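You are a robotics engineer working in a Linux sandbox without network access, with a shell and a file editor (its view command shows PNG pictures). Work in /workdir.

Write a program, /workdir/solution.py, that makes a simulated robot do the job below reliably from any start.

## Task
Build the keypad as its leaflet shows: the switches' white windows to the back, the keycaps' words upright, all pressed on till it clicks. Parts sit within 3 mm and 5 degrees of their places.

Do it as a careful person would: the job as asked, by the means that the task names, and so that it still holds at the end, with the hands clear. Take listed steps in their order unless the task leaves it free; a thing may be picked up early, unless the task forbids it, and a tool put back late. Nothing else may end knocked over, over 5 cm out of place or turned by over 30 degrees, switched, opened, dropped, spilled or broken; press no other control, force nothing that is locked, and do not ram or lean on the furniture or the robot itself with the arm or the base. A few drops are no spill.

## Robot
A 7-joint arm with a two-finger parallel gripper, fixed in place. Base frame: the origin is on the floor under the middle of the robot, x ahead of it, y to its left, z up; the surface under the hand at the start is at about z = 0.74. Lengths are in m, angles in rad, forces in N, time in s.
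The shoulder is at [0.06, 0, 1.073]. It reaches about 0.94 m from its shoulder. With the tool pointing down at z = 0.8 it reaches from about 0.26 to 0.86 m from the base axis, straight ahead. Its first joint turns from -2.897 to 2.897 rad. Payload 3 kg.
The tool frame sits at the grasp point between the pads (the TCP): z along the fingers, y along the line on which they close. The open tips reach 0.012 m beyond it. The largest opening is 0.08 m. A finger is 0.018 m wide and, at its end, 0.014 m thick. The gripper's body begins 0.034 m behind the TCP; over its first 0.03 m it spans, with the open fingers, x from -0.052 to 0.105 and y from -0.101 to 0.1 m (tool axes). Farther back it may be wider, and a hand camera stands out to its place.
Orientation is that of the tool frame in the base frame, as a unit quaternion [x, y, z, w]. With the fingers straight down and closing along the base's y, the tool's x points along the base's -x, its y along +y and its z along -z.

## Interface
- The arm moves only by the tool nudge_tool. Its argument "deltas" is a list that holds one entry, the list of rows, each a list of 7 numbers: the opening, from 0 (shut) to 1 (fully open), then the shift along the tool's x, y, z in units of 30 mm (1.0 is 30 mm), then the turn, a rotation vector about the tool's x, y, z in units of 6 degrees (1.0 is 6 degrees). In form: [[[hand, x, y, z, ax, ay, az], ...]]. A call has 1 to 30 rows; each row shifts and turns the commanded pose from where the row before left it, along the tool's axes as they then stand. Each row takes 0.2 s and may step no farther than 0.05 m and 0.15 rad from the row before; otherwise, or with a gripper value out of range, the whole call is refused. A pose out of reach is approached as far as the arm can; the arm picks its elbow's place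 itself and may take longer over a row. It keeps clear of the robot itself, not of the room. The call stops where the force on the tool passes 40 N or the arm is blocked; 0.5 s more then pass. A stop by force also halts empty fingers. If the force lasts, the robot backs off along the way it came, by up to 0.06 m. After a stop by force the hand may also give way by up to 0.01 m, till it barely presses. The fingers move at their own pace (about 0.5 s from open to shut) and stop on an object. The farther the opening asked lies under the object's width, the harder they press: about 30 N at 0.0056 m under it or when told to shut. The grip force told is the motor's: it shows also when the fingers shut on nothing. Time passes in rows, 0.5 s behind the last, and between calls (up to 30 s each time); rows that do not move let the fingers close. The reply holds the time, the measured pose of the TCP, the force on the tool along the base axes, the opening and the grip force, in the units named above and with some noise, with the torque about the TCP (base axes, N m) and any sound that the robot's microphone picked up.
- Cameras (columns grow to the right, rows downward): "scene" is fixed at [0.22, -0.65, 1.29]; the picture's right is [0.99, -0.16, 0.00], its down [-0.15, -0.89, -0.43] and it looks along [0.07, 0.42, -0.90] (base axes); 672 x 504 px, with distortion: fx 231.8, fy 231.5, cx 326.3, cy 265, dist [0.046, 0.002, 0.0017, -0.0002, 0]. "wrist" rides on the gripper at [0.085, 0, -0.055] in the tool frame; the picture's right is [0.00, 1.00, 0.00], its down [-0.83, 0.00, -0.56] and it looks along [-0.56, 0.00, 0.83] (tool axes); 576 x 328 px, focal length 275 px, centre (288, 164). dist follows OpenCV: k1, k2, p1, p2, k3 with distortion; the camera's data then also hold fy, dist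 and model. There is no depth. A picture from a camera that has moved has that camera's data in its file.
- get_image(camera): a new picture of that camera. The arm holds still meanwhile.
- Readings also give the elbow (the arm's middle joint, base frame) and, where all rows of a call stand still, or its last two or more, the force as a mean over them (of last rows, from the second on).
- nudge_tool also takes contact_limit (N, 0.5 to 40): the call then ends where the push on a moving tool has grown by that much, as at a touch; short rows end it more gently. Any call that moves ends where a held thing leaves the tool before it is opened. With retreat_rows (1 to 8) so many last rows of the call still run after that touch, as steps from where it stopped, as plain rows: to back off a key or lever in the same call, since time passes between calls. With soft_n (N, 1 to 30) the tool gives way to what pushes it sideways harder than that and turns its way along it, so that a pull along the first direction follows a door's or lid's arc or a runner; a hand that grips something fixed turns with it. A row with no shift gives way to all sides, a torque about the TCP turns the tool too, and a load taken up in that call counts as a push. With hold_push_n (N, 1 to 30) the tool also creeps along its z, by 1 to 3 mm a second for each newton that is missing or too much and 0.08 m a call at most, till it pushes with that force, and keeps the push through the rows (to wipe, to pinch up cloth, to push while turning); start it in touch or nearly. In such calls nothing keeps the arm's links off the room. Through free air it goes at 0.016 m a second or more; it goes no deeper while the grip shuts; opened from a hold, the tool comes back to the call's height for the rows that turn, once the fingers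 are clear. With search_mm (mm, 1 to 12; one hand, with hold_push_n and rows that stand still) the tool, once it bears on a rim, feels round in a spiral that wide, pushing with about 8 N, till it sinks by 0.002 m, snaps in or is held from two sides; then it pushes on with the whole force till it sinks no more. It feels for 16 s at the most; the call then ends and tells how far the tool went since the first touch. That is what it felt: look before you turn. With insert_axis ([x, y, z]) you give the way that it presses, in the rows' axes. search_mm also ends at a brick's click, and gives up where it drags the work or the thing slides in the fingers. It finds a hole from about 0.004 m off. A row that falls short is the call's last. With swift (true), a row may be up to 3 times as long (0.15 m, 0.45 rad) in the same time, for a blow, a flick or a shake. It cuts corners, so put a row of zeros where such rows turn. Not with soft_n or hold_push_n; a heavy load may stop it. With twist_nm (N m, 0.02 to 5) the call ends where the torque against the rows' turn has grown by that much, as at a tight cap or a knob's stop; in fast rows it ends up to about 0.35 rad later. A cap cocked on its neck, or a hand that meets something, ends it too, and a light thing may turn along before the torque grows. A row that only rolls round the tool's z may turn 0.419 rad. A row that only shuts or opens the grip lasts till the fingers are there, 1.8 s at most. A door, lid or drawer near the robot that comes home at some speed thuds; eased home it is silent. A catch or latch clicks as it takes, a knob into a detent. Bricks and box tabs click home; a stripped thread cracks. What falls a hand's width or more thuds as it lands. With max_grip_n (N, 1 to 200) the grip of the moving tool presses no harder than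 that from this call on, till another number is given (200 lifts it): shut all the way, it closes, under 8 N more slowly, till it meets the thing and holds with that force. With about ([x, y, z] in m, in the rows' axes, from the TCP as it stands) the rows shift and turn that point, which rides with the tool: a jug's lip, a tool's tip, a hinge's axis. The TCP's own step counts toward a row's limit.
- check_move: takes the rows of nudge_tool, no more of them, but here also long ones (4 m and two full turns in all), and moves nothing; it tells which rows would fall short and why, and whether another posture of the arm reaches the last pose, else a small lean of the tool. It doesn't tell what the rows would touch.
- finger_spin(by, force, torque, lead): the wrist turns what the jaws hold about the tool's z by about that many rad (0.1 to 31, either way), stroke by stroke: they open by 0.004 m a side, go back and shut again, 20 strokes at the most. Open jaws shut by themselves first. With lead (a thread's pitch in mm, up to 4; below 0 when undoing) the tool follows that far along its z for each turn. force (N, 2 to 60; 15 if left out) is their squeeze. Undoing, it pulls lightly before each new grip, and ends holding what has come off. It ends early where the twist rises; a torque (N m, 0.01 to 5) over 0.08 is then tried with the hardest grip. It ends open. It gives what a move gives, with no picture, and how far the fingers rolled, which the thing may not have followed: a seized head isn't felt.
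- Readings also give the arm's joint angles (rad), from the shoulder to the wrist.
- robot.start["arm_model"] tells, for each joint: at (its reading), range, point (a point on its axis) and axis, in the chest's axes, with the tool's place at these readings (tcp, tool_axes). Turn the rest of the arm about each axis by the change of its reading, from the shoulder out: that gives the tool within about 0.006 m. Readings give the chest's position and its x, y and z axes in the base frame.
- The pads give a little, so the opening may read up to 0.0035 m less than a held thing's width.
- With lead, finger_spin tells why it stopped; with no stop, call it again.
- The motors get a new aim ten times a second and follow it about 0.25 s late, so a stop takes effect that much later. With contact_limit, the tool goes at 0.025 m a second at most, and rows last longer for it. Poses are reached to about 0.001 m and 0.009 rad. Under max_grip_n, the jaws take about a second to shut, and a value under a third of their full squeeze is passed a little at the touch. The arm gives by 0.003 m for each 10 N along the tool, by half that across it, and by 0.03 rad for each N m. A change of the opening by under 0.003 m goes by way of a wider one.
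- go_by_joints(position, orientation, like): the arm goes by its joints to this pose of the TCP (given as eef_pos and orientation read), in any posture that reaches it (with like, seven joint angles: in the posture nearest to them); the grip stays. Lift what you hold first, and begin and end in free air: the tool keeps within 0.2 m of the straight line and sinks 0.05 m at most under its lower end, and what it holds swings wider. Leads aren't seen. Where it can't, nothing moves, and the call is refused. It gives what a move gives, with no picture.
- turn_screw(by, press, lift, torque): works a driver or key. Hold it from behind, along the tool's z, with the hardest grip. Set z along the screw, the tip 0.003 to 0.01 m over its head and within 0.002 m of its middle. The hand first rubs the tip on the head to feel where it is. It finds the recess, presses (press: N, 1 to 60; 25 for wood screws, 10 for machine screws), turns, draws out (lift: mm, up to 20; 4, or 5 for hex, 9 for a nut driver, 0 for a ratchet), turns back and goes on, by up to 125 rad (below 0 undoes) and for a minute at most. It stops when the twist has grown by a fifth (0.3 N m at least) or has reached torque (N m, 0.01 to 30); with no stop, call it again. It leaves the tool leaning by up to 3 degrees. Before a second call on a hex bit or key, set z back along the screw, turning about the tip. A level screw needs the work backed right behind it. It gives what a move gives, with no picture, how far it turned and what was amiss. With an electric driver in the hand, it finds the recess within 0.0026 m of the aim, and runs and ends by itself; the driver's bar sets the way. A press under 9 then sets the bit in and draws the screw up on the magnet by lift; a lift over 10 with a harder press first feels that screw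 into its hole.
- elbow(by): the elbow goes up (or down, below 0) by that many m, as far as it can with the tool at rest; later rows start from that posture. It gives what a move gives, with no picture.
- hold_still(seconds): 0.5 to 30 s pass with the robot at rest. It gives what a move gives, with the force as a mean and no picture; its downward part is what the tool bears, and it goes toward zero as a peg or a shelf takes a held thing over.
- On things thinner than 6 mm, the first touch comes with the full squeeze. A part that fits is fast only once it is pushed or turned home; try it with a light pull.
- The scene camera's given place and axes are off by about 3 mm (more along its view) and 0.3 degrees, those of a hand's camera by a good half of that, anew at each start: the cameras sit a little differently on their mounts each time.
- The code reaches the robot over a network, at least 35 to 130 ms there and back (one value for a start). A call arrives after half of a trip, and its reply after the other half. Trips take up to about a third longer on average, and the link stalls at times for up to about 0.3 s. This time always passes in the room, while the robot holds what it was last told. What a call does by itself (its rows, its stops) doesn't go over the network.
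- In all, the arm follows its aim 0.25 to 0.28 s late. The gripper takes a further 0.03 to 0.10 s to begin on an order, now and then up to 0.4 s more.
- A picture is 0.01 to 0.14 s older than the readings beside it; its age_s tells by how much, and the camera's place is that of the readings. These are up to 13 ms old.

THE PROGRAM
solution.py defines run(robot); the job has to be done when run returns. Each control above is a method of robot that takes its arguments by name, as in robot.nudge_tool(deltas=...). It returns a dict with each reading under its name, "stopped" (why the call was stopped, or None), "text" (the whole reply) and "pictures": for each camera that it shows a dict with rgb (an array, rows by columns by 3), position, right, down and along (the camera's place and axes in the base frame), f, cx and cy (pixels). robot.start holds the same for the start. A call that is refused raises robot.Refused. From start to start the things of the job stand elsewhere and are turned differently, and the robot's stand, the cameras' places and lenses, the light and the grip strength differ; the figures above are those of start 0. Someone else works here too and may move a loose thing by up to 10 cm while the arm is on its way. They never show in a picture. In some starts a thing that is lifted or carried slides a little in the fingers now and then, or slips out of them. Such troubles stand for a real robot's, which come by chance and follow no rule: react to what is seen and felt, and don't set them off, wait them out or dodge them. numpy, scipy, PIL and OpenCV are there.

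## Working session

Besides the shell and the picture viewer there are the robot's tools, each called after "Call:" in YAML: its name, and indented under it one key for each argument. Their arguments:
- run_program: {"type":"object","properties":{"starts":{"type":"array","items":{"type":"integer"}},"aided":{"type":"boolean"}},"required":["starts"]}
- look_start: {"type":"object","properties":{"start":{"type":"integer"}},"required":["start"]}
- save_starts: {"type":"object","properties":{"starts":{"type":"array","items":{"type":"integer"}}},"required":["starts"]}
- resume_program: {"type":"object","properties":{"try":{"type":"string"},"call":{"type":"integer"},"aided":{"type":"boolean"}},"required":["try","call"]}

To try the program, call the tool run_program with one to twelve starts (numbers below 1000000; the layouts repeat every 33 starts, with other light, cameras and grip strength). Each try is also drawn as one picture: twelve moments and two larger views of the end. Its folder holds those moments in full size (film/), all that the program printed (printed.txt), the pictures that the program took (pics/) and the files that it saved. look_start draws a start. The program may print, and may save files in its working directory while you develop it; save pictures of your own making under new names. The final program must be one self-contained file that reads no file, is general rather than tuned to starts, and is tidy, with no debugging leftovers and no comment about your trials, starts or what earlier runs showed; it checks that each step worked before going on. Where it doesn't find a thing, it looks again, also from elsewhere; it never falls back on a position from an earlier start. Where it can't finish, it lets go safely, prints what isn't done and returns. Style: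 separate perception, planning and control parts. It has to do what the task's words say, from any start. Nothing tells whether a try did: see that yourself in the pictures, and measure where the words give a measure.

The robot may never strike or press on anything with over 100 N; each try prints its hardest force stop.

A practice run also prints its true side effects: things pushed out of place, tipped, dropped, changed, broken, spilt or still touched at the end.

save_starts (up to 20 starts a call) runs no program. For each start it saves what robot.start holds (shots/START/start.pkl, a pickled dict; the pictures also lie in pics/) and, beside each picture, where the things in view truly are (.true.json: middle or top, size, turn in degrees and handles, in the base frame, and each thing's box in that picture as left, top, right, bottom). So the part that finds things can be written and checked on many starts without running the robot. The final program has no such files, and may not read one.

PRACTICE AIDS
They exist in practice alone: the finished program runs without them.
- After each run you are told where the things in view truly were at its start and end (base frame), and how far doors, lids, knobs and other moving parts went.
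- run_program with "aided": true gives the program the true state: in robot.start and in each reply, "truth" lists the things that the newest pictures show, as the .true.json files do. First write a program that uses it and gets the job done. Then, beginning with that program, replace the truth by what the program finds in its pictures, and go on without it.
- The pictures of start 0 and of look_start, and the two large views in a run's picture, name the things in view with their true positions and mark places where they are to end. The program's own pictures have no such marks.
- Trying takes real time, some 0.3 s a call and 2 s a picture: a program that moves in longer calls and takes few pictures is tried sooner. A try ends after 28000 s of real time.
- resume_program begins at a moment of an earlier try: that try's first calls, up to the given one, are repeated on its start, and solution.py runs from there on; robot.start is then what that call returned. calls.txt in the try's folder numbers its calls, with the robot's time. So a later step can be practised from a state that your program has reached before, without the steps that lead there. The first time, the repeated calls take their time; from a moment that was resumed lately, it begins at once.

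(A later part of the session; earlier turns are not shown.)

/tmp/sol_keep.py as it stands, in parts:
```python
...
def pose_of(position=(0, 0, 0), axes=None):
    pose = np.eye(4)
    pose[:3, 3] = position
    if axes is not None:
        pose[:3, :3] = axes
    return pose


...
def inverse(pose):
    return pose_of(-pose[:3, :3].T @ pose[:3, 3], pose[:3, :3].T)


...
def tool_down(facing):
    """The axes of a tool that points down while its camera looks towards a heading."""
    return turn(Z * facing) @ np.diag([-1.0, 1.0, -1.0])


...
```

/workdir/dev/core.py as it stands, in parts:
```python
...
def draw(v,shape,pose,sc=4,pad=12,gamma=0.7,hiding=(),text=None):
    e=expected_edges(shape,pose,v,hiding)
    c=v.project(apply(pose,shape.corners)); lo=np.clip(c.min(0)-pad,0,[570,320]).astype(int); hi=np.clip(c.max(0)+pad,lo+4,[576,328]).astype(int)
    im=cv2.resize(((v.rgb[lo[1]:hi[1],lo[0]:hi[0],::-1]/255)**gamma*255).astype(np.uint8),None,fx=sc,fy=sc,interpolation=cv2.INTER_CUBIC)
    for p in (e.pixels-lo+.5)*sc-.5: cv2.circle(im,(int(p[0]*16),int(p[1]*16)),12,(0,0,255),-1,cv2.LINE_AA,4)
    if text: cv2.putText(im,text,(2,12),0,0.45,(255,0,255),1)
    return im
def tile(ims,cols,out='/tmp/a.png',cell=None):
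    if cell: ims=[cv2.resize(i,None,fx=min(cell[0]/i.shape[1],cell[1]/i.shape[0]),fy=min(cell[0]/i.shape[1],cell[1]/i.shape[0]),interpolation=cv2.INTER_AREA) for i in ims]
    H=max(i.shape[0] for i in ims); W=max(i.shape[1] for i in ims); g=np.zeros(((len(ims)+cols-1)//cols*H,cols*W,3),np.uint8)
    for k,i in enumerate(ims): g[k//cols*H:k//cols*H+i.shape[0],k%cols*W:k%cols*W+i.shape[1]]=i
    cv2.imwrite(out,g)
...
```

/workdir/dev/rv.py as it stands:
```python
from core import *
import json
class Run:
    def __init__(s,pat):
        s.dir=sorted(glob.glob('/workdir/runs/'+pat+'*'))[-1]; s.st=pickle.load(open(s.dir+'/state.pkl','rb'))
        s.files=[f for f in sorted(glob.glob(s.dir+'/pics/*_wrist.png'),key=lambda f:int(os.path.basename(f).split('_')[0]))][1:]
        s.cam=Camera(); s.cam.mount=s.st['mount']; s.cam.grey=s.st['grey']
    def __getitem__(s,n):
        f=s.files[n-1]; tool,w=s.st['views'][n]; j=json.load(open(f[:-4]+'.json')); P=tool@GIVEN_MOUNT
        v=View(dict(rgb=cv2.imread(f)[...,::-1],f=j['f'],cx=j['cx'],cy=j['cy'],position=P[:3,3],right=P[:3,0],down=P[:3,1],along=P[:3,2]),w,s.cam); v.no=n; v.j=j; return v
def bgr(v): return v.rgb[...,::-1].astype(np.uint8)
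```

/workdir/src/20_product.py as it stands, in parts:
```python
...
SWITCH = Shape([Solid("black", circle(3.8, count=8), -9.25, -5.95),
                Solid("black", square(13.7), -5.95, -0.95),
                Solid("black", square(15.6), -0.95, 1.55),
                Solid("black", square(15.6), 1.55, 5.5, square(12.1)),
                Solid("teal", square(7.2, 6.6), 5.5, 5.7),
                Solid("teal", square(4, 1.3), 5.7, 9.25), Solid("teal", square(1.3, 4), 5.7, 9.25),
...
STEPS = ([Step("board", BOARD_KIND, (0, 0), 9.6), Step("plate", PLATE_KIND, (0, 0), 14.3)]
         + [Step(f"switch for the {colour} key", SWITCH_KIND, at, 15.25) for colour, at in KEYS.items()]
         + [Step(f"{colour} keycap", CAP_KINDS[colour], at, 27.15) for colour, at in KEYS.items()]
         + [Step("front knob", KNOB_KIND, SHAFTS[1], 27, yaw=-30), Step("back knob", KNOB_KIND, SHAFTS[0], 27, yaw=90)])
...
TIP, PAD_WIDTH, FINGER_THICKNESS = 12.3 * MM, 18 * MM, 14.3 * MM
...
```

```bash
cd /workdir; sed -n '/STEP board/,/MISHAP/p' runs/035_start75/log.txt | cut -c1-330; echo; sed -n '/STEP switch for the green/,/MISHAP/p' runs/035_start87/log.txt | cut -c1-330| head -24;  grep -B8 -A4 "HEARD pop" runs/035_start87/log.txt | cut -c1-330; sed -n '/STEP board/,/MISHAP/p' runs/035_start71/log.txt | cut -c1-200
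```

```text
[  29   55s p14] STEP board real 31
[  33   63s p16]   seen board [15, 16] [ 748.3 -208.2  758. ] yaw 143.1 tilt 1.1 edge 0.73 ov 0.82  belief 2.38
[  33   63s p16]   grasp MOUNTS hold 0 r 0.708 twist 160 lean 1 pitch 0 askew 0 open 7.0 tip [12.  -3.2]
[  36   79s p17]   fit pick [17] score 0.77 moved [ 0.36 -0.02 -0.5  -0.04 -0.02  0.08]
[  36   79s p17]   fit pick [15, 16, 17] score 0.72 moved [ 0.06 -0.02 -0.17 -0.01  0.1   0.05]
[  43   89s p17]   picked w 57.1 off [-0.61  0.    0.8 ]
[  46   98s p18]   fit follow_keypad [18] score 0.68 moved [ 0.92 -0.62  0.    0.   -0.    0.66]
[  46   98s p18]   fit regard_held [18] score 0.75 moved [ 0.72  0.02 -0.21  0.02 -0.68  0.02]
[  56  111s p18]   creep -0.2,0.8,11.7(-0,-0,-0.2) -0.2,0.6,10.7(0,-1,0.3) -0.6,0.6,10.6(1,-1,-0.3) -0.5,0.5,9.9(0,-4,2.7)
[  57  125s p18]    SEARCH [0.6017, -0.1628, 0.7708] [-0.1, -4.5, 6.7] the tool went since the first touch: [-0.0089, 0.0023, -0.0012]
[  58  126s p18]    FORCE [0.6017, -0.1628, 0.7708] [0.1, -5.6, 8.0]
[  58  126s p18]   creep -3.1,-8.5,-0.8(5,-1,8.6)
[  58  126s p18]   let go [ 601.7 -162.8  770.8] yaw 86.5 tilt 179.5 F [-0.87 -5.25  8.59]
[  64  135s p20]   fit follow_keypad [19, 20] score 0.18 moved [-1.86 -1.13  0.   -0.   -0.   -0.41]
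[  66  138s p21]   fit follow_keypad [19, 20, 21] score 0.19 moved [-1.83 -1.21  0.   -0.   -0.   -0.62]
[  66  138s p21] MISHAP the board does not show in its seat [0.6404, -0.1554, 0.8315] w 0.0802 q [-0.239, 0.515, -0.023, 2.021, 0.026, 0.609, -0.276]
[  92  179s p32] STEP board real 114
[  94  186s p33]   seen board [31, 32, 33] [ 602.2 -152.8  761.8] yaw -93.0 tilt 0.1 edge 0.75 ov 0.87  belief 2.48
[  94  186s p33]   STRAY lead [-12.   2.   6.] found
[  98  199s p35]   fit follow_keypad [34, 35] score 0.65 moved [-0.04 -0.43 -0.    0.   -0.    0.01]
[  98  199s p35]   fit rise_of [34, 35] score 0.75 moved [-0.1  -0.13 -0.2   0.17  0.02  0.06]
[  98  199s p35]   seated board -0.2 ov 0.92 kp [ 602.5 -152.9  752. ] yaw -93.1 tilt 0.0
[ 114  225s p43]   fit follow_keypad [42, 43] score 0.64 moved [ 0.17  0.24 -0.    0.   -0.    0.05]
[ 114  225s p43] survey [36, 37, 38, 39, 40, 41] keypad [ 602.7 -153.1  752. ] yaw -93.0 tilt 0.0 leaflet [ 36. 252.   0.] yaw 0.0 tilt 0.0
[ 114  225s p43] STEP plate real 158
[ 118  235s p45]   seen plate [44, 45] [ 808.9 -154.4  757.2] yaw -90.1 tilt 0.3 edge 0.92 ov 0.92  belief 3.37
[ 118  235s p45]   NO GRASP
[ 118  235s p45]   NO GRASP
[ 118  235s p45]   DRAG
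[ 120  251s p45]    stopped stopped in row 9: the force on the tool changed by as much as was asked; the commanded pose now lies on the ro [0.8294, -0.1581, 0.7701] [0.8, 0.2, 0.9]
[ 121  252s p45]    stopped stopped in row 4: the force on the tool changed by as much as was asked; the commanded pose now lies on the ro [0.8293, -0.1581, 0.7701] [0.6, -0.4, 0.2]
[ 127  264s p47]   seen plate [46, 47] [ 786.9 -149.3  756.8] yaw -90.4 tilt 0.3 edge 0.88 ov 0.81  belief 3.03
[ 127  264s p47]   grasp MOUNTS hold 0 r 0.742 twist -79 lean 0 pitch 0 askew 0 open 7.0 tip [ 0.  -3.2]
[ 129  271s p48]   fit pick [48] score 0.89 moved [-0.13 -0.15  0.17 -0.47 -0.23 -0.03]
[ 129  271s p48]   fit pick [46, 47, 48] score 0.87 moved [-0.1  -0.11  0.15 -0.36 -0.19 -0.01]
[ 136  282s p48]   picked w 56.9 off [0.27 0.   1.06]
[ 138  285s p49]   fit follow_keypad [49] score 0.74 moved [ 0.47 -0.22 -0.   -0.   -0.    0.04]
[ 138  285s p49]   fit regard_held [49] score 0.84 moved [-0.12  0.02 -0.12  0.16 -0.01 -0.13]
[ 145  295s p49]   creep -0.4,-0.3,9.5(-0,0,-0.3) -0.4,-0.3,8.6(-0,-0,-0.2) -0.4,-0.6,7.3(0,1,-0.3) -0.2,-0.3,6.0(0,1,0.3)
[ 151  302s p49]    HEARD snap [0.6024, -0.1533, 0.7769]
[ 151  302s p49]   creep -0.1,-0.4,5.1(-0,1,0.1) -0.5,-0.6,3.6(1,3,1.0) -0.4,-0.5,1.8(-0,1,0.2) -0.4,-0.4,1.5(-0,0,1.2) -0.5,-0.4,1.4(0,0,1.2) -0.1,-0.3,0.3(-1,3,1.1)
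[ 151  302s p49]   let go [ 602.4 -153.3  776.9] yaw 87.1 tilt 179.9 F [2.95 0.57 1.1 ]
[ 157  312s p51]   fit follow_keypad [50, 51] score 0.66 moved [ 0.15 -0.08  0.    0.    0.   -0.15]
[ 157  312s p51]   fit rise_of [50, 51] score 0.82 moved [ 0.05 -0.09  0.54  0.42 -0.04  0.04]
[ 157  312s p51]   seated plate 0.5 ov 0.86 kp [ 602.6 -153.2  752. ] yaw -93.2 tilt 0.0
[ 173  338s p59]   fit follow_keypad [58, 59] score 0.64 moved [-0.02 -0.07  0.    0.    0.    0.04]
[ 173  338s p59] survey [52, 53, 54, 55, 56, 57] keypad [ 602.5 -153.2  752. ] yaw -93.1 tilt 0.0 leaflet [ 36. 252.   0.] yaw 0.0 tilt 0.0
[ 173  338s p59] STEP switch for the red key real 227
[ 175  345s p60]   seen switch [58, 59, 60] [ 587.  -150.7  765.4] yaw -176.5 tilt 0.0 edge 0.20 ov -0.37  belief -0.89
[ 175  345s p60]   nothing at [ 586.84 -165.35  746.  ]
[ 175  345s p60]   STRAY lead [ 13. -15.  -6.] not found
[ 177  352s p61]   seen switch [58, 59, 61] [587.  -81.  752.9] yaw -35.9 tilt 0.0 edge 0.25 ov -0.46  belief -1.79
[ 177  352s p61]   nothing at [584.72 -94.13 746.  ]
[ 177  352s p61]   STRAY lead [-58. -21.  -6.] not found
[ 181  367s p63]   seen switch [62, 63] [ 532.2 -232.2  749.6] yaw -100.7 tilt 0.0 edge 0.84 ov 0.80  belief 2.94
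[ 181  367s p63]   grasp MOUNTS hold 0 r 0.528 twist -74 lean 0 pitch 0 askew 0 open 7.0 tip [ 7.  -0.2]
[ 183  374s p64]   fit pick [64] score 0.78 moved [ 0.2  -0.11 -0.43 -0.73  0.33  0.28]
[ 183  374s p64]   fit pick [62, 63, 64] score 0.81 moved [ 0.   -0.04 -0.1  -0.    0.    0.09]
[ 190  384s p64]   picked w 14.8 off [ 0.3   0.   -0.29]
[ 192  387s p65]   fit follow_keypad [65] score 0.64 moved [ 0.83  0.07  0.    0.   -0.    0.03]
[ 192  387s p65]   fit regard_held [65] score 0.70 moved [-0.74  0.12 -0.    0.    0.    0.  ]
[ 203  401s p65]   creep -0.3,-0.4,5.1(0,-0,0.0) -0.2,-0.3,4.1(0,0,0.2) -0.4,-0.5,3.2(0,-0,0.1) -0.4,-0.5,3.2(-0,-0,0.1) -0.5,-0.2,2.2(-0,0,0.8)
[ 204  402s p65]    HEARD snap [0.5888, -0.1059, 0.78]
[ 204  402s p65]   creep -0.6,-0.3,0.9(-0,1,0.1)
[ 204  402s p65]   let go [ 588.8 -105.9  780. ] yaw 87.0 tilt 180.0 F [0.8  0.02 0.08]
[ 210  411s p67]   fit follow_keypad [66, 67] score 0.64 moved [-0.8  -0.04  0.   -0.    0.   -0.05]
[ 210  411s p67]   fit rise_of [66, 67] score 0.75 moved [-0.06 -0.04  0.54 -1.64  0.7   0.28]
[ 210  411s p67]   seated switch for the red key 0.5 ov 0.84 kp [ 602.6 -153.2  752. ] yaw -93.1 tilt 0.0
[ 210  411s p67] STEP switch for the white key real 274
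[ 214  420s p69]   seen switch [68, 69] [582.3 136.1 749.1] yaw -55.7 tilt 0.0 edge 0.70 ov 0.75  belief 2.25
[ 214  420s p69]   grasp MOUNTS hold 0 r 0.542 twist -70 lean 0 pitch 0 askew 0 open 7.0 tip [ 7.  -0.2]
[ 216  431s p70]   fit pick [70] score 0.69 moved [ 0.51  0.   -0.26 -1.1   0.98  0.23]
[ 216  431s p70]   fit pick [68, 69, 70] score 0.70 moved [ 0.02  0.02  0.18 -0.    0.    0.24]
[ 220  438s p70]   picked w 14.9 off [-0.25  0.    0.59]
[ 222  441s p71]   fit follow_keypad [71] score 0.63 moved [ 0.47 -0.36  0.   -0.   -0.   -0.01]
[ 222  441s p71]   fit regard_held [71] score 0.57 moved [ 0.02  0.12 -0.   -0.02 -0.    0.01]
[ 232  454s p71]   creep 0.8,0.7,5.2(0,-0,1.2) 0.8,0.8,5.2(0,-0,2.7) 0.8,0.8,5.2(-0,0,2.4) 0.9,1.0,4.9(-0,-1,4.3)
[ 233  457s p71]    HEARD snap [0.6203, -0.1179, 0.78]
[ 233  457s p71]    SEARCH [0.6203, -0.1179, 0.78] [-0.8, -0.1, 0.2] the tool went since the first touch: [-0.0006, 0.0012, -0.0048] | heard: snap | stopped in row 3: it sank and bears again, or is held from two sides; the commanded pose is now the measured one
[ 233  457s p71]   let go [ 620.3 -117.9  780. ] yaw 86.8 tilt 179.9 F [-1.15 -0.06  4.69]
[ 239  467s p73]   fit follow_keypad [72, 73] score 0.62 moved [-0.65  0.38  0.   -0.    0.   -0.02]
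[ 239  467s p73]   fit rise_of [72, 73] score 0.77 moved [ 0.01  0.08  0.91 -0.34  1.46 -0.37]
[ 239  467s p73]   seated switch for the white key 0.9 ov 0.72 kp [ 602.6 -153.   752. ] yaw -93.2 tilt 0.0
[ 239  467s p73] STEP switch for the green key real 307
[ 243  476s p75]   seen switch [74, 75] [724.2 153.7 749.4] yaw -34.8 tilt 0.0 edge 0.76 ov 0.78  belief 2.54
[ 243  476s p75]   grasp MOUNTS hold 0 r 0.687 twist -47 lean 0 pitch 0 askew 0 open 7.0 tip [ 7.  -0.2]
[ 245  486s p76]   fit pick [76] score 0.76 moved [ 0.27  0.1  -0.29 -1.24  0.63  0.18]
[ 245  486s p76]   fit pick [74, 75, 76] score 0.75 moved [ 0.01  0.07 -0.04 -0.    0.    0.07]
[ 249  492s p76]   picked w 14.8 off [-0.49  0.    0.22]
[ 251  496s p77]   fit follow_keypad [77] score 0.64 moved [ 0.79  0.27  0.    0.   -0.   -0.14]
[ 251  496s p77]   fit regard_held [77] score 0.53 moved [ 0.38  0.15 -0.   -0.01  0.    0.01]
[ 258  506s p77]   creep -0.6,0.1,5.6(-0,0,-0.0) -0.6,-0.0,4.2(-0,-0,0.2) -0.5,-0.1,3.3(-0,-1,-0.1) -0.5,-0.3,2.2(-0,-0,-0.0)
[ 261  510s p77]    HEARD snap [0.5882, -0.1268, 0.7802]
[ 261  510s p77]   creep -0.6,-0.4,1.7(-0,-0,1.0) -0.9,-0.1,1.5(-0,-0,1.5) -0.7,-0.2,0.6(-2,-3,0.9)
[ 261  510s p77]   let go [ 588.2 -126.8  780.2] yaw 86.5 tilt 179.6 F [-2.99  1.78  0.93]
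[ 267  519s p79]   fit follow_keypad [78, 79] score 0.60 moved [-0.63 -0.32  0.    0.    0.    0.06]
[ 267  519s p79]   fit rise_of [78, 79] score 0.79 moved [ 0.13 -0.11  1.14 -1.56  0.7  -0.16]
[ 267  519s p79]   seated switch for the green key 1.1 ov 0.85 kp [ 602.5 -153.2  752. ] yaw -93.3 tilt 0.0
[ 267  519s p79] STEP switch for the purple key real 337
[ 271  528s p81]   seen switch [80, 81] [531.9 109.5 749.5] yaw -71.3 tilt 0.0 edge 0.80 ov 0.84  belief 2.73
[ 271  528s p81]   grasp MOUNTS hold 0 r 0.485 twist -84 lean 0 pitch 0 askew 0 open 7.0 tip [ 7.  -0.2]
[ 273  534s p82]   fit pick [82] score 0.82 moved [ 0.26 -0.14 -0.31 -0.79  0.51  0.49]
[ 273  534s p82]   fit pick [80, 81, 82] score 0.79 moved [ 0.01 -0.06 -0.01 -0.    0.    0.2 ]
[ 277  541s p82]   picked w 14.5 off [ 0.2   0.   -0.18]
[ 279  545s p83]   fit follow_keypad [83] score 0.65 moved [ 0.15 -0.39  0.   -0.   -0.    0.15]
[ 279  545s p83]   fit regard_held [83] score 0.55 moved [ 0.93  0.14  0.   -0.02 -0.    0.01]
[ 290  559s p83]   creep -0.2,0.9,5.2(0,0,0.1) -0.2,0.6,4.3(-0,-0,0.0) -0.2,0.6,4.3(-0,-0,-0.1) -0.2,0.6,3.2(0,-0,-0.2) -0.3,0.9,2.1(-0,-2,0.3)
[ 293  563s p83]    HEARD snap [0.6193, -0.1401, 0.7799]
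[ 293  563s p83]   creep -0.6,0.7,1.7(1,-2,1.7) -0.5,0.6,1.6(1,-1,2.1) -0.3,0.4,0.7(1,-2,3.2)
[ 293  563s p83]   let go [ 619.3 -140.1  779.9] yaw 86.9 tilt 179.8 F [-2.   -0.83  3.16]
[ 299  572s p85]   fit follow_keypad [84, 85] score 0.65 moved [-0.23  0.5   0.   -0.    0.   -0.13]
[ 299  572s p85]   fit rise_of [84, 85] score 0.83 moved [ 0.11  0.01  0.66 -1.01  1.24  0.45]
[ 299  572s p85]   seated switch for the purple key 0.7 ov 0.76 kp [ 602.6 -153.1  752. ] yaw -93.2 tilt 0.0
[ 299  572s p85] STEP switch for the yellow key real 370
[ 303  580s p87]   seen switch [86, 87] [615.8 -14.2 755.2] yaw -173.6 tilt 0.0 edge 0.79 ov 0.76  belief 2.69
[ 303  580s p87]   grasp MOUNTS hold 0 r 0.549 twist 188 lean 0 pitch 0 askew 0 open 7.0 tip [ 7.  -0.2]
[ 305  590s p88]   fit pick [88] score 0.74 moved [ 0.64  0.11 -0.33 -1.71 -0.03  0.17]
[ 305  590s p88]   fit pick [86, 87, 88] score 0.75 moved [ 0.04  0.05  0.23 -0.    0.    0.03]
[ 312  600s p88]   picked w 14.6 off [-0.22  0.    0.21]
[ 315  610s p89]   fit follow_keypad [89] score 0.60 moved [ 0.94  0.12  0.    0.   -0.   -0.15]
[ 315  610s p89]   fit regard_held [89] score 0.62 moved [ 1.14  0.07 -0.    0.01 -0.   -0.  ]
[ 327  626s p89]   creep -0.1,-0.7,5.0(-0,-0,0.3) -0.1,-0.7,5.0(-0,-0,0.2) -0.4,-1.4,4.4(-1,1,1.7) -0.6,-1.2,4.1(-1,1,2.4) -0.9,-0.9,3.1(-1,2,1.2) -1.0,-0.8,2.3(-3,1,0.9)
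[ 329  628s p89]    HEARD snap [0.5864, -0.1487, 0.78]
[ 329  628s p89]   creep -1.1,-0.6,1.4(-1,1,1.4) -1.2,-0.6,0.4(-0,2,0.6)
[ 329  628s p89]   let go [ 586.4 -148.7  780. ] yaw 86.6 tilt 179.5 F [1.6  0.27 0.65]
[ 335  637s p91]   fit follow_keypad [90, 91] score 0.63 moved [-1.02 -0.14  0.   -0.    0.    0.12]
[ 335  637s p91]   fit rise_of [90, 91] score 0.79 moved [ 0.16  0.05  0.72 -0.4   0.24 -0.17]
[ 335  637s p91]   seated switch for the yellow key 0.7 ov 0.86 kp [ 602.6 -153.   752. ] yaw -93.3 tilt 0.0
[ 335  637s p91] STEP switch for the orange key real 407
[ 339  646s p93]   seen switch [92, 93] [787.4 -10.1 755.3] yaw 49.7 tilt 0.0 edge 0.70 ov 0.78  belief 2.25
[ 339  646s p93]   grasp rest 0 hold 1 r 0.728 twist -39 lean 0 pitch 0 askew 0 open 7.0 tip [ 0.   -1.25]
[ 341  655s p94]   fit pick [94] score 0.83 moved [ 0.03 -0.39 -0.04  0.64 -0.21 -0.1 ]
[ 341  655s p94]   fit pick [92, 93, 94] score 0.72 moved [-0.01 -0.02  0.25 -0.   -0.   -0.18]
[ 348  665s p94]   picked w 14.5 off [-0.52  0.    0.09]
[ 351  678s p94]    stopped stopped in row 10: the force on the tool changed by as much as was asked; the commanded pose now lies on the r [0.5043, -0.2753, 0.7606] [0.0, -0.5, -0.2]
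[ 352  679s p94]    stopped stopped in row 4: the force on the tool changed by as much as was asked; the commanded pose now lies on the ro [0.5045, -0.2754, 0.7605] [0.3, 0.6, 0.8]
[ 352  679s p94]   let go [ 504.5 -275.4  760.5] yaw -14.8 tilt 179.5 F [0.3 0.6 0.8]
[ 359  694s p96]   seen switch [95, 96] [ 505.1 -275.3  749.8] yaw -104.7 tilt 0.0 edge 0.79 ov 0.76  belief 2.68
[ 359  694s p96]   grasp MOUNTS hold 0 r 0.526 twist -72 lean 0 pitch 0 askew 0 open 7.0 tip [ 7.  -0.2]
[ 361  702s p97]   fit pick [97] score 0.83 moved [ 0.48  0.13 -0.73 -0.49  0.44  0.68]
[ 361  702s p97]   fit pick [95, 96, 97] score 0.77 moved [ 0.    0.05 -0.13 -0.    0.    0.18]
[ 368  712s p97]   picked w 14.6 off [0.16 0.   0.28]
[ 370  714s p98]   fit follow_keypad [98] score 0.67 moved [ 0.42 -0.47  0.   -0.   -0.    0.15]
[ 370  714s p98]   fit regard_held [98] score 0.69 moved [ 0.55  0.1  -0.   -0.    0.01  0.  ]
[ 376  723s p98]   creep 0.5,-0.3,5.9(-0,-0,0.9) 0.5,0.1,5.8(-0,-1,4.0)
[ 377  728s p98]    HEARD snap [0.6181, -0.1609, 0.781]
[ 377  728s p98]    SEARCH [0.6181, -0.1609, 0.781] [0.2, 0.2, 0.7] the tool went since the first touch: [0.0004, 0.0021, -0.0046] | heard: snap | stopped in row 3: it sank and bears again, or is held from two sides; the commanded pose is now the measured one
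[ 377  728s p98]   let go [ 618.1 -160.9  781. ] yaw 86.9 tilt 179.9 F [ 0.27 -0.5   5.25]
[ 383  737s p100]   fit follow_keypad [99, 100] score 0.69 moved [-0.45  0.33  0.   -0.    0.   -0.11]
[ 383  737s p100]   fit rise_of [99, 100] score 0.85 moved [ 0.1   0.19  0.41 -0.37 -0.12  0.27]
[ 383  737s p100]   seated switch for the orange key 0.4 ov 0.77 kp [ 602.5 -153.   752. ] yaw -93.2 tilt 0.0
[ 383  737s p100] STEP switch for the blue key real 461
[ 387  748s p102]   seen switch [101, 102] [829.8  10.5 749.6] yaw 105.5 tilt 0.0 edge 0.75 ov 0.80  belief 2.50
[ 387  748s p102]   grasp rest 0 hold 1 r 0.767 twist 15 lean 24 pitch 24 askew 0 open 7.0 tip [-1.83 -3.86]
[ 389  756s p103]   fit pick [103] score 0.63 moved [-0.06  0.31 -0.25 -0.85  0.06 -0.39]
[ 389  756s p103]   fit pick [101, 102, 103] score 0.68 moved [-0.   -0.01 -0.11 -0.   -0.   -0.06]
[ 395  766s p103]   picked w 15.0 off [ 0.06  0.   -0.05]
[ 398  778s p103]    stopped stopped in row 10: the force on the tool changed by as much as was asked; the commanded pose now lies on the r [0.5076, -0.2759, 0.7569] [0.0, 0.7, 1.5]
< truncated lines 159-415 >
...326s p56] STEP switch for the red key real 216
[ 187  337s p58]   seen switch [57, 58] [590.5 523.  748.4] yaw -116.2 tilt 115.0 edge 0.35 ov 0.75  belief 0.50
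[ 189  348s p59]   seen switch [57, 58, 59] [592.5 520.5 753.4] yaw -55.2 tilt 119.1 edge 0.39 ov 0.67  belief 0.71
[ 192  363s p60]   seen switch [57, 58, 59, 60] [592.1 521.3 748.1] yaw -120.4 tilt 90.4 edge 0.55 ov 0.80  belief 1.48
[ 192  363s p60]   grasp rest 34 hold 1 r 0.745 twist 105 lean 12 pitch 78 askew 0 open 7.0 tip [ 2.93 -0.37]
[ 194  375s p61]   fit pick [61] score 0.74 moved [ 0.05  0.38 -0.15 -1.   -1.04 -0.73]
[ 194  375s p61]   fit pick [57, 58, 59, 60, 61] score 0.58 moved [ 0.03  0.16  0.06 -1.17 -0.56 -0.39]
[ 198  382s p61]   picked w 15.4 off [1.04 0.   0.26]
[ 200  389s p61]    stopped stopped in row 9: the force on the tool changed by as much as was asked; the commanded pose now lies on the ro [0.3702, 0.4099, 0.7558] [0.1, 0.2, -0.3]
[ 201  390s p61]   let go [370.2 409.8 755.8] yaw 14.6 tilt 143.9 F [-0.2  0.  -0.2]
[ 207  403s p63]   seen switch [62, 63] [372.9 410.7 748.1] yaw -74.3 tilt 33.0 edge 0.73 ov 0.70  belief 2.40
[ 207  403s p63]   grasp rest 0 hold 1 r 0.517 twist 143 lean 3 pitch 30 askew 0 open 7.0 tip [ 2.25 -3.65]
[ 209  411s p64]   fit pick [64] score 0.86 moved [ 0.6  -0.26 -0.07 -0.91  0.03  0.15]
[ 209  411s p64]   fit pick [62, 63, 64] score 0.64 moved [ 0.35 -0.13  0.31 -0.18 -1.31 -0.54]
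[ 213  418s p64]   picked w 15.3 off [ 0.44  0.   -0.12]
[ 215  423s p64]   let go [372.3 409.5 755.5] yaw 29.9 tilt 149.8 F [-0.3  0.2  0.4]
[ 221  436s p66]   seen switch [65, 66] [374.8 411.4 749.2] yaw -60.4 tilt 0.0 edge 0.77 ov 0.69  belief 2.59
[ 221  436s p66]   grasp MOUNTS hold 0 r 0.515 twist -112 lean 0 pitch 0 askew 0 open 7.0 tip [ 7.  -0.2]
[ 224  448s p67]   fit pick [67] score 0.82 moved [ 0.22  0.18 -0.   -0.97 -0.01 -0.31]
[ 224  448s p67]   fit pick [65, 66, 67] score 0.74 moved [ 0.02  0.1   0.14 -0.    0.   -0.26]
[ 228  455s p67]   picked w 14.9 off [-0.31  0.   -0.22]
[ 230  458s p68]   fit follow_keypad [68] score 0.66 moved [ 0.89  0.35  0.    0.   -0.    0.08]
[ 230  458s p68]   fit regard_held [68] score 0.59 moved [ 0.4   0.32 -0.   -0.01  0.    0.01]
[ 237  468s p68]   creep 0.2,-0.5,5.2(-0,-0,0.2) -0.3,-0.3,4.3(-1,0,0.7) -0.2,-0.3,3.2(-1,-0,0.5) -0.6,-0.3,2.3(-1,0,-0.0)
[ 240  471s p68]    HEARD snap [0.5314, 0.3794, 0.7801]
[ 240  471s p68]   creep -0.6,-0.3,2.3(-0,0,-0.1) -0.6,0.3,1.9(-1,-2,1.7) -0.4,-0.2,1.0(-1,-2,2.7)
[ 240  471s p68]   let go [531.4 379.4 780.1] yaw 134.8 tilt 179.8 F [-2.14 -0.72  2.67]
[ 246  481s p70]   fit follow_keypad [69, 70] score 0.68 moved [-0.96 -0.12  0.   -0.    0.   -0.02]
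[ 246  481s p70]   fit rise_of [69, 70] score 0.78 moved [-0.06 -0.07  0.75 -1.14  1.56  0.09]
[ 246  481s p70]   seated switch for the red key 0.8 ov 0.85 kp [575.8 357.5 752. ] yaw -45.2 tilt 0.0
[ 246  481s p70] STEP switch for the white key real 305
[ 250  488s p72]   seen switch [71, 72] [451.2 468.9 754.6] yaw -108.4 tilt 0.0 edge 0.76 ov 0.74  belief 2.57
[ 250  488s p72]   grasp MOUNTS hold 0 r 0.604 twist 202 lean 0 pitch 0 askew 0 open 7.0 tip [ 7.  -0.2]
[ 252  497s p73]   fit pick [73] score 0.82 moved [ 0.2   0.54  0.31 -0.87  0.52  0.17]
[ 252  497s p73]   fit pick [71, 72, 73] score 0.62 moved [ 0.1   0.09  0.28 -0.    0.   -0.56]
[ 256  504s p73]   picked w 14.7 off [-0.04  0.   -0.38]
[ 259  515s p74]   fit follow_keypad [74] score 0.70 moved [ 0.29 -0.14  0.   -0.    0.    0.12]
[ 259  515s p74]   fit regard_held [74] score 0.52 moved [ 0.69  0.22  0.   -0.01 -0.    0.01]
[ 266  524s p74]   creep -0.2,-0.3,5.4(1,0,-0.2) -0.1,-0.1,4.3(0,0,0.3) 0.3,0.1,3.3(1,0,0.6) 0.1,0.1,2.5(0,-0,-0.2)
[ 269  528s p74]    HEARD snap [0.5619, 0.3938, 0.779]
[ 269  528s p74]   creep 0.4,0.2,1.5(0,0,0.5) 0.4,0.2,1.2(-0,-0,1.9) 0.3,-0.1,0.0(0,0,3.0)
[ 269  528s p74]   let go [561.9 393.8 779. ] yaw 135.0 tilt 179.7 F [0.46 0.05 2.95]
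[ 275  537s p76]   fit follow_keypad [75, 76] score 0.67 moved [-0.31  0.15  0.   -0.    0.   -0.16]
[ 275  537s p76]   fit rise_of [75, 76] score 0.82 moved [ 0.01  0.18  0.66 -0.8   1.05  0.61]
[ 275  537s p76]   seated switch for the white key 0.7 ov 0.69 kp [575.8 357.5 752. ] yaw -45.2 tilt 0.0
[ 275  537s p76] STEP switch for the green key real 337
[ 279  546s p78]   seen switch [77, 78] [300.2 513.6 749.5] yaw 71.9 tilt 0.0 edge 0.79 ov 0.68  belief 2.58
[ 279  546s p78]   grasp MOUNTS hold 0 r 0.574 twist 7 lean 0 pitch 0 askew 0 open 7.0 tip [ 7.  -0.2]
[ 281  554s p79]   fit pick [79] score 0.82 moved [ 0.18 -0.11 -0.19 -1.27 -0.18 -0.21]
[ 281  554s p79]   fit pick [77, 78, 79] score 0.80 moved [ 0.   -0.03 -0.03 -0.   -0.    0.02]
[ 288  564s p79]   picked w 14.7 off [-0.62  0.   -0.32]
[ 290  570s p80]   fit follow_keypad [80] score 0.71 moved [ 0.75  0.11  0.    0.   -0.   -0.04]
[ 290  570s p80]   fit regard_held [80] score 0.66 moved [ 0.35  0.32 -0.   -0.    0.01  0.01]
[ 300  582s p80]   creep 0.2,0.4,6.3(-0,0,0.3) 0.2,0.4,5.2(0,-0,0.0) -0.1,0.0,4.3(-0,-0,1.0) 0.0,0.1,3.1(-0,-1,0.5) -0.0,-0.1,2.1(-0,-1,0.0)
[ 302  585s p80]    HEARD snap [0.5469, 0.364, 0.7804]
[ 302  585s p80]   creep -0.0,-0.1,1.7(-0,-1,1.4) -0.0,-0.1,1.4(-0,-0,2.1)
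[ 302  585s p80]   let go [546.9 364.  780.4] yaw 134.8 tilt 179.9 F [-0.12  0.    2.11]
[ 308  594s p82]   fit follow_keypad [81, 82] score 0.64 moved [-0.6  -0.24  0.   -0.    0.    0.03]
[ 308  594s p82]   fit rise_of [81, 82] score 0.75 moved [ 0.16  0.06  0.58 -0.84 -0.22 -0.21]
[ 308  594s p82]   seated switch for the green key 0.6 ov 0.85 kp [575.8 357.3 752. ] yaw -45.3 tilt 0.0
[ 308  594s p82] STEP switch for the purple key real 367
[ 312  601s p84]   seen switch [83, 84] [504.1 301.  749. ] yaw -16.6 tilt 0.0 edge 0.78 ov 0.70  belief 2.65
[ 312  601s p84]   grasp MOUNTS hold 0 r 0.541 twist -50 lean 0 pitch 0 askew 0 open 7.0 tip [ 7.  -0.2]
[ 314  612s p85]   fit pick [85] score 0.82 moved [ 0.31 -0.39 -0.07 -0.42  0.49  0.41]
[ 314  612s p85]   fit pick [83, 84, 85] score 0.75 moved [-0.03 -0.28  0.34 -0.    0.    0.39]
[ 318  619s p85]   picked w 14.9 off [-0.08  0.    0.59]
[ 320  621s p86]   fit follow_keypad [86] score 0.71 moved [ 0.1  -0.03  0.   -0.   -0.    0.18]
[ 320  621s p86]   fit regard_held [86] score 0.67 moved [ 0.57  0.23 -0.   -0.    0.01  0.01]
[ 328  632s p86]   creep -0.4,0.3,5.8(0,-0,-0.0) -0.6,0.3,4.9(-0,-0,0.5) -0.2,0.3,3.7(0,-1,-0.1) -0.1,0.4,2.9(0,-0,-0.1) -0.3,0.2,2.0(0,-0,0.5)
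[ 330  634s p86]    HEARD snap [0.5774, 0.3789, 0.7806]
[ 330  634s p86]   creep -0.3,0.3,1.8(-0,-0,1.7) -0.1,0.4,0.7(0,-0,2.1)
[ 330  634s p86]   let go [577.4 378.9 780.6] yaw 134.7 tilt 179.9 F [-0.08 -0.36  2.1 ]
[ 336  644s p88]   fit follow_keypad [87, 88] score 0.65 moved [-0.18 -0.08  0.   -0.    0.   -0.2 ]
[ 336  644s p88]   fit rise_of [87, 88] score 0.83 moved [0.15 0.13 0.88 0.14 0.71 0.66]
[ 336  644s p88]   seated switch for the purple key 0.9 ov 0.76 kp [575.6 357.3 752. ] yaw -45.3 tilt 0.0
[ 336  644s p88] STEP switch for the yellow key real 396
[ 340  652s p90]   seen switch [89, 90] [416.8 315.6 749.2] yaw -74.3 tilt 0.0 edge 0.75 ov 0.71  belief 2.52
[ 340  652s p90]   grasp MOUNTS hold 0 r 0.473 twist 65 lean 0 pitch 0 askew 0 open 7.0 tip [ 7.  -0.2]
[ 342  662s p91]   fit pick [91] score 0.74 moved [-0.18 -0.41 -0.18 -1.15  0.53  0.06]
[ 342  662s p91]   fit pick [89, 90, 91] score 0.71 moved [ 0.   -0.21  0.1  -0.    0.   -0.32]
[ 349  672s p91]   picked w 14.5 off [0.2  0.   0.09]
[ 351  674s p92]   fit follow_keypad [92] score 0.57 moved [-0.1  -0.12  0.    0.    0.   -0.2 ]
[ 351  674s p92]   fit regard_held [92] score 0.46 moved [-0.75 -0.03 -0.   -0.    0.   -0.  ]
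[ 359  686s p92]   creep -0.4,0.0,5.5(-0,0,-0.1) -0.3,-0.1,4.8(0,-0,0.4) 0.1,0.0,4.4(1,-0,0.4) 0.3,0.3,3.4(1,1,0.8) 0.3,0.2,2.3(1,0,0.1)
[ 361  688s p92]    HEARD snap [0.5628, 0.3479, 0.7802]
[ 361  688s p92]   creep 0.3,0.2,1.8(0,-0,1.3) 0.6,0.4,0.8(1,1,0.9)
[ 361  688s p92]   let go [562.8 347.9 780.2] yaw -45.2 tilt 179.6 F [ 0.85 -0.07  0.9 ]
[ 367  696s p94]   fit follow_keypad [93, 94] score 0.57 moved [ 0.04  0.23  0.   -0.    0.    0.2 ]
[ 367  696s p94]   fit rise_of [93, 94] score 0.69 moved [ 0.42 -0.02  1.06 -0.78  0.4   0.56]
[ 367  696s p94]   seated switch for the yellow key 1.1 ov 0.84 kp [575.7 357.4 752. ] yaw -45.3 tilt 0.0
[ 367  696s p94] STEP switch for the orange key real 426
[ 371  705s p96]   seen switch [95, 96] [452.6 276.8 748.8] yaw 176.6 tilt 0.0 edge 0.77 ov 0.65  belief 2.50
[ 371  705s p96]   grasp MOUNTS hold 0 r 0.475 twist 141 lean 0 pitch 0 askew 0 open 7.0 tip [ 7.  -0.2]
[ 373  715s p97]   fit pick [97] score 0.82 moved [-0.05  0.33  0.07 -1.13 -0.9  -0.29]
[ 373  715s p97]   fit pick [95, 96, 97] score 0.70 moved [-0.04  0.17  0.2   0.    0.   -0.42]
[ 380  725s p97]   picked w 14.8 off [ 0.38  0.   -0.51]
[ 383  734s p98]   fit follow_keypad [98] score 0.67 moved [ 0.3 -0.1  0.  -0.  -0.   0.2]
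[ 383  734s p98]   fit regard_held [98] score 0.62 moved [-0.34  0.35  0.   -0.02  0.    0.01]
[ 391  744s p98]   creep 0.2,-0.3,5.3(1,0,0.4) 0.1,0.1,5.0(3,-0,2.0) 0.3,0.3,4.5(2,0,1.6) 0.8,0.3,3.6(2,1,1.0) 0.8,0.4,2.6(1,0,0.3)
[ 394  748s p98]    HEARD snap [0.5939, 0.3622, 0.7797]
[ 394  748s p98]   creep 0.8,0.4,1.9(0,-0,0.8) 0.8,0.4,1.7(-0,0,2.5) 0.8,0.4,0.9(0,-0,2.5)
[ 394  748s p98]   let go [593.9 362.2 779.7] yaw 134.9 tilt 179.7 F [-0.13 -0.56  2.53]
[ 400  757s p100]   fit follow_keypad [99, 100] score 0.62 moved [-0.4  -0.07  0.   -0.    0.   -0.18]
[ 400  757s p100]   fit rise_of [99, 100] score 0.83 moved [ 0.15  0.01  1.04 -0.74 -0.23  0.13]
[ 400  757s p100]   seated switch for the orange key 1.0 ov 0.71 kp [575.5 357.4 752. ] yaw -45.2 tilt 0.0
[ 400  757s p100] STEP switch for the blue key real 466
[ 404  768s p102]   seen switch [101, 102] [374.2 576.  749.2] yaw 172.7 tilt 0.0 edge 0.73 ov 0.70  belief 2.41
[ 404  768s p102]   grasp MOUNTS hold 0 r 0.654 twist 111 lean 0 pitch 0 askew 0 open 7.0 tip [ 7.  -0.2]
[ 407  783s p103]   fit pick [103] score 0.83 moved [-0.18  0.43 -0.2  -1.49 -0.48 -0.19]
[ 407  783s p103]   fit pick [101, 102, 103] score 0.62 moved [-0.06  0.13 -0.33 -0.   -0.   -0.78]
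[ 412  791s p103]   picked w 15.0 off [ 0.28  0.   -0.17]
[ 415  799s p104]   fit follow_keypad [104] score 0.65 moved [ 1.14  0.52  0.    0.   -0.    0.01]
[ 415  799s p104]   fit regard_held [104] score 0.54 moved [-0.04  0.18 -0.   -0.01  0.    0.01]
[ 423  810s p104]   creep 0.4,-0.6,5.1(0,-0,0.2) 0.4,-0.5,4.3(0,0,0.2) 0.4,-0.6,3.4(1,0,-0.0) 0.4,-0.5,2.1(0,1,-0.3)
[ 426  813s p104]    HEARD snap [0.579, 0.3312, 0.7797]
[ 426  813s p104]   creep 0.4,-0.2,1.5(0,0,0.9) 0.4,-0.2,1.3(0,-0,2.0) 0.6,-0.5,0.5(-0,-0,3.5)
[ 426  813s p104]   let go [579.  331.2 779.7] yaw 134.7 tilt 179.7 F [-0.4  -0.3   3.52]
[ 432  822s p106]   fit follow_keypad [105, 106] score 0.65 moved [-1.08 -0.39  0.   -0.    0.   -0.09]
[ 432  822s p106]   fit rise_of [105, 106] score 0.83 moved [ 0.12 -0.04  0.78 -1.93 -0.07  0.25]
[ 432  822s p106]   seated switch for the blue key 0.8 ov 0.81 kp [575.6 357.4 752. ] yaw -45.3 tilt 0.0
[ 432  822s p106] STEP red keycap real 505
[ 436  832s p108]   seen red keycap [107, 108] [835.1 388.1 745.3] yaw -109.1 tilt 0.0 edge 0.76 ov 0.75 word 0.77 0.23 belief 1.69
[ 436  832s p108]   grasp rest 0 hold 0 r 0.866 twist 24 lean 30 pitch 30 askew 20 open 13.2 tip [-5.2  -0.25]
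[ 438  841s p109]   fit pick [109] score 0.61 moved [-0.12 -0.14  0.28 -1.17 -1.27  0.71]
[ 438  841s p109]   fit pick [107, 108, 109] score 0.68 moved [ 0.02 -0.25  0.23 -0.   -0.    0.11]
[ 442  848s p109]   picked w 17.3 off [0.16 0.   0.44]
[ 444  856s p109]   let go [354.4 388.3 756.1] yaw -45.1 tilt 149.9 F [-0.5 -0.3  0.8]
[ 450  867s p111]   seen red keycap [110, 111] [352.9 389.1 745.7] yaw -43.9 tilt 0.0 edge 0.65 ov 0.83 word 0.87 0.22 belief 2.01
[ 450  867s p111]   grasp MOUNTS hold 0 r 0.486 twist -96 lean 0 pitch 0 askew 0 open 7.0 tip [ 8.3 -4. ]
[ 453  881s p112]   fit pick [112] score 0.73 moved [ 0.24  0.25 -0.14  2.65  0.49  0.58]
[ 453  881s p112]   fit pick [110, 111, 112] score 0.62 moved [ 0.03  0.05  0.08  0.    0.   -0.27]
[ 460  890s p112]   picked w 17.5 off [0.78 0.   0.33]
[ 462  893s p113]   fit follow_keypad [113] score 0.64 moved [ 1.15  0.22  0.    0.   -0.   -0.16]
[ 462  893s p113]   fit regard_held [113] score 0.58 moved [ 0.24  0.3  -0.    0.    0.01 -0.  ]
[ 469  904s p113]    HEARD snap [0.533, 0.3777, 0.7889]
[ 469  904s p113]   creep -0.2,-0.2,3.5(-0,-0,-0.2) -0.2,-0.0,2.6(-1,0,0.2) -0.3,-0.4,1.8(-0,-0,0.5) -0.6,-0.4,1.1(-1,-0,1.7)
[ 469  904s p113]   let go [533.  377.7 788.9] yaw 134.5 tilt 179.9 F [-0.65  0.32  1.73]
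[ 475  914s p115]   fit follow_keypad [114, 115] score 0.63 moved [-1.09 -0.32  0.   -0.    0.    0.18]
[ 475  914s p115]   fit rise_of [114, 115] score 0.58 moved [ 0.06 -0.1   0.26  0.94  0.64 -0.04]
[ 475  914s p115]   seated red keycap 0.3 ov 0.99 kp [575.6 357.3 752. ] yaw -45.3 tilt 0.0
[ 475  914s p115] STEP white keycap real 563
[ 479  923s p117]   seen white keycap [116, 117] [482.  349.6 752.4] yaw -42.0 tilt 50.1 edge 0.37 ov 0.74 word 0.42 0.28 belief -2.10
[ 479  923s p117]   nothing at [481.15 350.48 756.  ]
[ 481  933s p118]   nothing at [762.76 396.05 756.  ]
[ 485  942s p120]   seen white keycap [119, 120] [563.4 255.7 745.9] yaw 97.4 tilt 0.0 edge 0.64 ov 0.73 word 0.88 0.45 belief 1.95
[ 485  942s p120]   grasp MOUNTS hold 0 r 0.567 twist 70 lean 0 pitch 0 askew 0 open 7.0 tip [ 8.3 -4. ]
[ 487  949s p121]   fit pick [121] score 0.81 moved [-0.7  -0.08  0.07 -1.5  -2.44 -0.25]
[ 487  949s p121]   fit pick [119, 120, 121] score 0.66 moved [ 0.04 -0.07 -0.47  0.   -0.    0.02]
[ 494  958s p121]   picked w 17.4 off [-0.28  0.    0.22]
[ 496  964s p122]   fit follow_keypad [122] score 0.71 moved [ 0.07 -0.23  0.   -0.   -0.    0.07]
[ 496  964s p122]   fit regard_held [122] score 0.80 moved [ 0.31  0.3   0.    0.    0.04 -0.  ]
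[ 504  976s p122]    HEARD snap [0.5628, 0.3928, 0.7877]
[ 504  976s p122]   creep -0.4,-0.3,3.6(0,-0,-0.1) -0.2,-0.2,2.4(1,1,-0.1) 0.3,-0.1,1.6(1,1,0.7) 0.4,0.1,1.0(1,0,1.2) 0.7,0.1,0.0(1,1,0.7)
[ 504  976s p122]   let go [562.8 392.8 787.7] yaw 134.5 tilt 179.9 F [1.68 0.11 0.71]
[ 510  985s p124]   fit follow_keypad [123, 124] score 0.60 moved [ 0.02  0.24  0.   -0.    0.   -0.07]
[ 510  985s p124]   fit rise_of [123, 124] score 0.71 moved [ 0.25 -0.11  0.77  1.64  2.39  0.78]
[ 510  985s p124]   seated white keycap inf ov 0.12 kp [575.7 357.3 752. ] yaw -45.3 tilt 0.0
[ 512  991s p125]   fit follow_keypad [123, 124, 125] score 0.61 moved [-0.    0.02  0.   -0.    0.   -0.04]
[ 512  991s p125]   fit rise_of [123, 124, 125] score 0.71 moved [ 0.19 -0.23  0.84  1.87  1.14  0.49]
[ 512  991s p125]   seated white keycap inf ov 0.01 kp [575.7 357.3 752. ] yaw -45.3 tilt 0.0
[ 512  991s p125] MISHAP the white keycap does not show in its seat [0.5975, 0.3789, 0.8327] w 0.0801 q [0.342, 0.672, 0.298, 1.773, -0.276, 0.74, 0.003]
```

```bash
cd /workdir; awk '$2>=290 && $2<=327' runs/035_start87/log.txt | grep -vE "fit (follow|rise)" | cut -c1-300 | head -16;  grep -B3 -A2 "HEARD pop" runs/035_start87/log.txt | cut -c1-300; grep -m1 -B4 MISHAP runs/035_start71/log.txt | cut -c1-170; cd dev; python - <<'E'
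from rv import *
R=Run('035_start87'); K=R.st['kp'][77][0]
tile([draw(R[n],SWITCH,K@STEPS[4].seat,sc=4,pad=25) for n in (77,78,79,81)]+[draw(R[n],SWITCH,R[n].tool@inverse(pose_of((7e-3,0,TIP-.2e-3),tool_down(f))),sc=3,pad=25) for n,f in ((76,0),(76,np.pi))],6)
E
```

```text
[ 291  563s p76]   fit regard_held [76] score 0.52 moved [-1.44  0.15  0.    0.   -0.   -0.  ]
[ 300  575s p76]   creep -1.8,-2.3,6.8(-0,0,2.9) -1.6,-1.9,6.4(0,-1,6.3) -1.4,-1.7,6.3(-0,-0,7.9)
[ 301  587s p76]    SEARCH [0.5826, 0.3266, 0.7814] [-0.3, -0.4, -0.2] the tool went since the first touch: [0.0035, 0.0007, -0.0044] | stopped in row 3: it sank and bears again, or is held from two sides; the commanded pose is now the measured one
[ 306  593s p76]    FORCE [0.5832, 0.3263, 0.781] [-4.2, -1.0, 9.4]
[ 306  593s p76]   creep 0.6,1.1,1.6(0,-1,2.1) 0.6,1.3,1.5(-0,-1,5.0) 0.8,1.3,1.4(0,-1,4.9) 0.8,1.3,1.4(-0,-2,6.9) 1.2,1.4,1.5(-2,-3,9.5)
[ 306  593s p76]   let go [583.2 326.3 781. ] yaw -42.3 tilt 179.6 F [-3.75 -1.1   9.52]
[ 312  603s p78]   seated switch for the green key 3.8 ov 0.64 kp [610.9 320.3 752. ] yaw -44.5 tilt 0.0
[ 314  606s p79]   seated switch for the green key 3.7 ov 0.66 kp [610.8 320.5 752. ] yaw -44.5 tilt 0.0
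[ 316  614s p79]    stopped stopped in row 6: the force on the tool changed by as much as was asked; the commanded pose now lies on the ro [0.5776, 0.3315, 0.7923] [-0.5, -0.7, 0.3]
[ 317  615s p79]    stopped stopped in row 3: the force on the tool changed by as much as was asked; the commanded pose now lies on the ro [0.5777, 0.3314, 0.7922] [-0.9, -0.4, 0.7]
[ 319  618s p79]   PRESSED False
[ 324  626s p81]   seated switch for the green key 3.3 ov 0.62 kp [610.8 320.4 752. ] yaw -44.5 tilt 0.0
[ 326  630s p82]   seated switch for the green key 3.4 ov 0.60 kp [610.8 320.5 752. ] yaw -44.5 tilt 0.0
[ 326  630s p82] MISHAP the switch does not show in its seat [0.6348, 0.3412, 0.8307] w 0.0799 q [0.394, 0.684, 0.155, 1.728, -0.138, 0.744, -0.182]
[ 588 1188s p143]    HEARD snap [0.6118, 0.3425, 0.779]
[ 588 1188s p143]   creep -0.7,0.0,1.1(0,-0,0.1) -0.7,-0.0,1.2(0,-0,-0.1) -0.6,0.6,1.0(-2,-2,0.3) -0.7,0.4,0.6(-0,-1,2.0) -0.8,0.5,0.3(-0,-2,4.0)
[ 588 1188s p143]   let go [611.8 342.5 779. ] yaw 135.7 tilt 179.8 F [-1.26 -0.92  4.04]
[ 589 1190s p143]    HEARD pop [0.6116, 0.3423, 0.7794]
[ 594 1198s p145]   fit follow_keypad [144, 145] score 0.60 moved [ 0.17 -0.07  0.   -0.    0.   -0.23]
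[ 594 1198s p145]   fit rise_of [144, 145] score 0.80 moved [ 0.13  0.13  1.8  -0.5   0.68  0.65]
[  32   62s p16]   seen board [15, 16] [578.5 616.1 751.7] yaw -42.4 tilt 14.4 edge 0.69 ov 0.86  belief 2.21
[  32   62s p16]   grasp rest 0 hold 10 r 0.792 twist 181 lean 4 pitch 18 askew 0 open 7.0 tip [ 0.93 10.15]
[  35   78s p17]   fit pick [17] score 0.68 moved [ 0.65  0.15  0.66 -0.    0.08  0.04]
[  35   78s p17]   fit pick [15, 16, 17] score 0.64 moved [ 0.22 -0.02  0.11 -0.2   0.15  0.05]
[  41   86s p17] MISHAP the fingers do not hold the board as they should [0.6041, 0.5752, 0.7771] w 0.0074 q [0.586, 1.236, 0.424, 0.935, -0.473, 0.993, -2.988]
```

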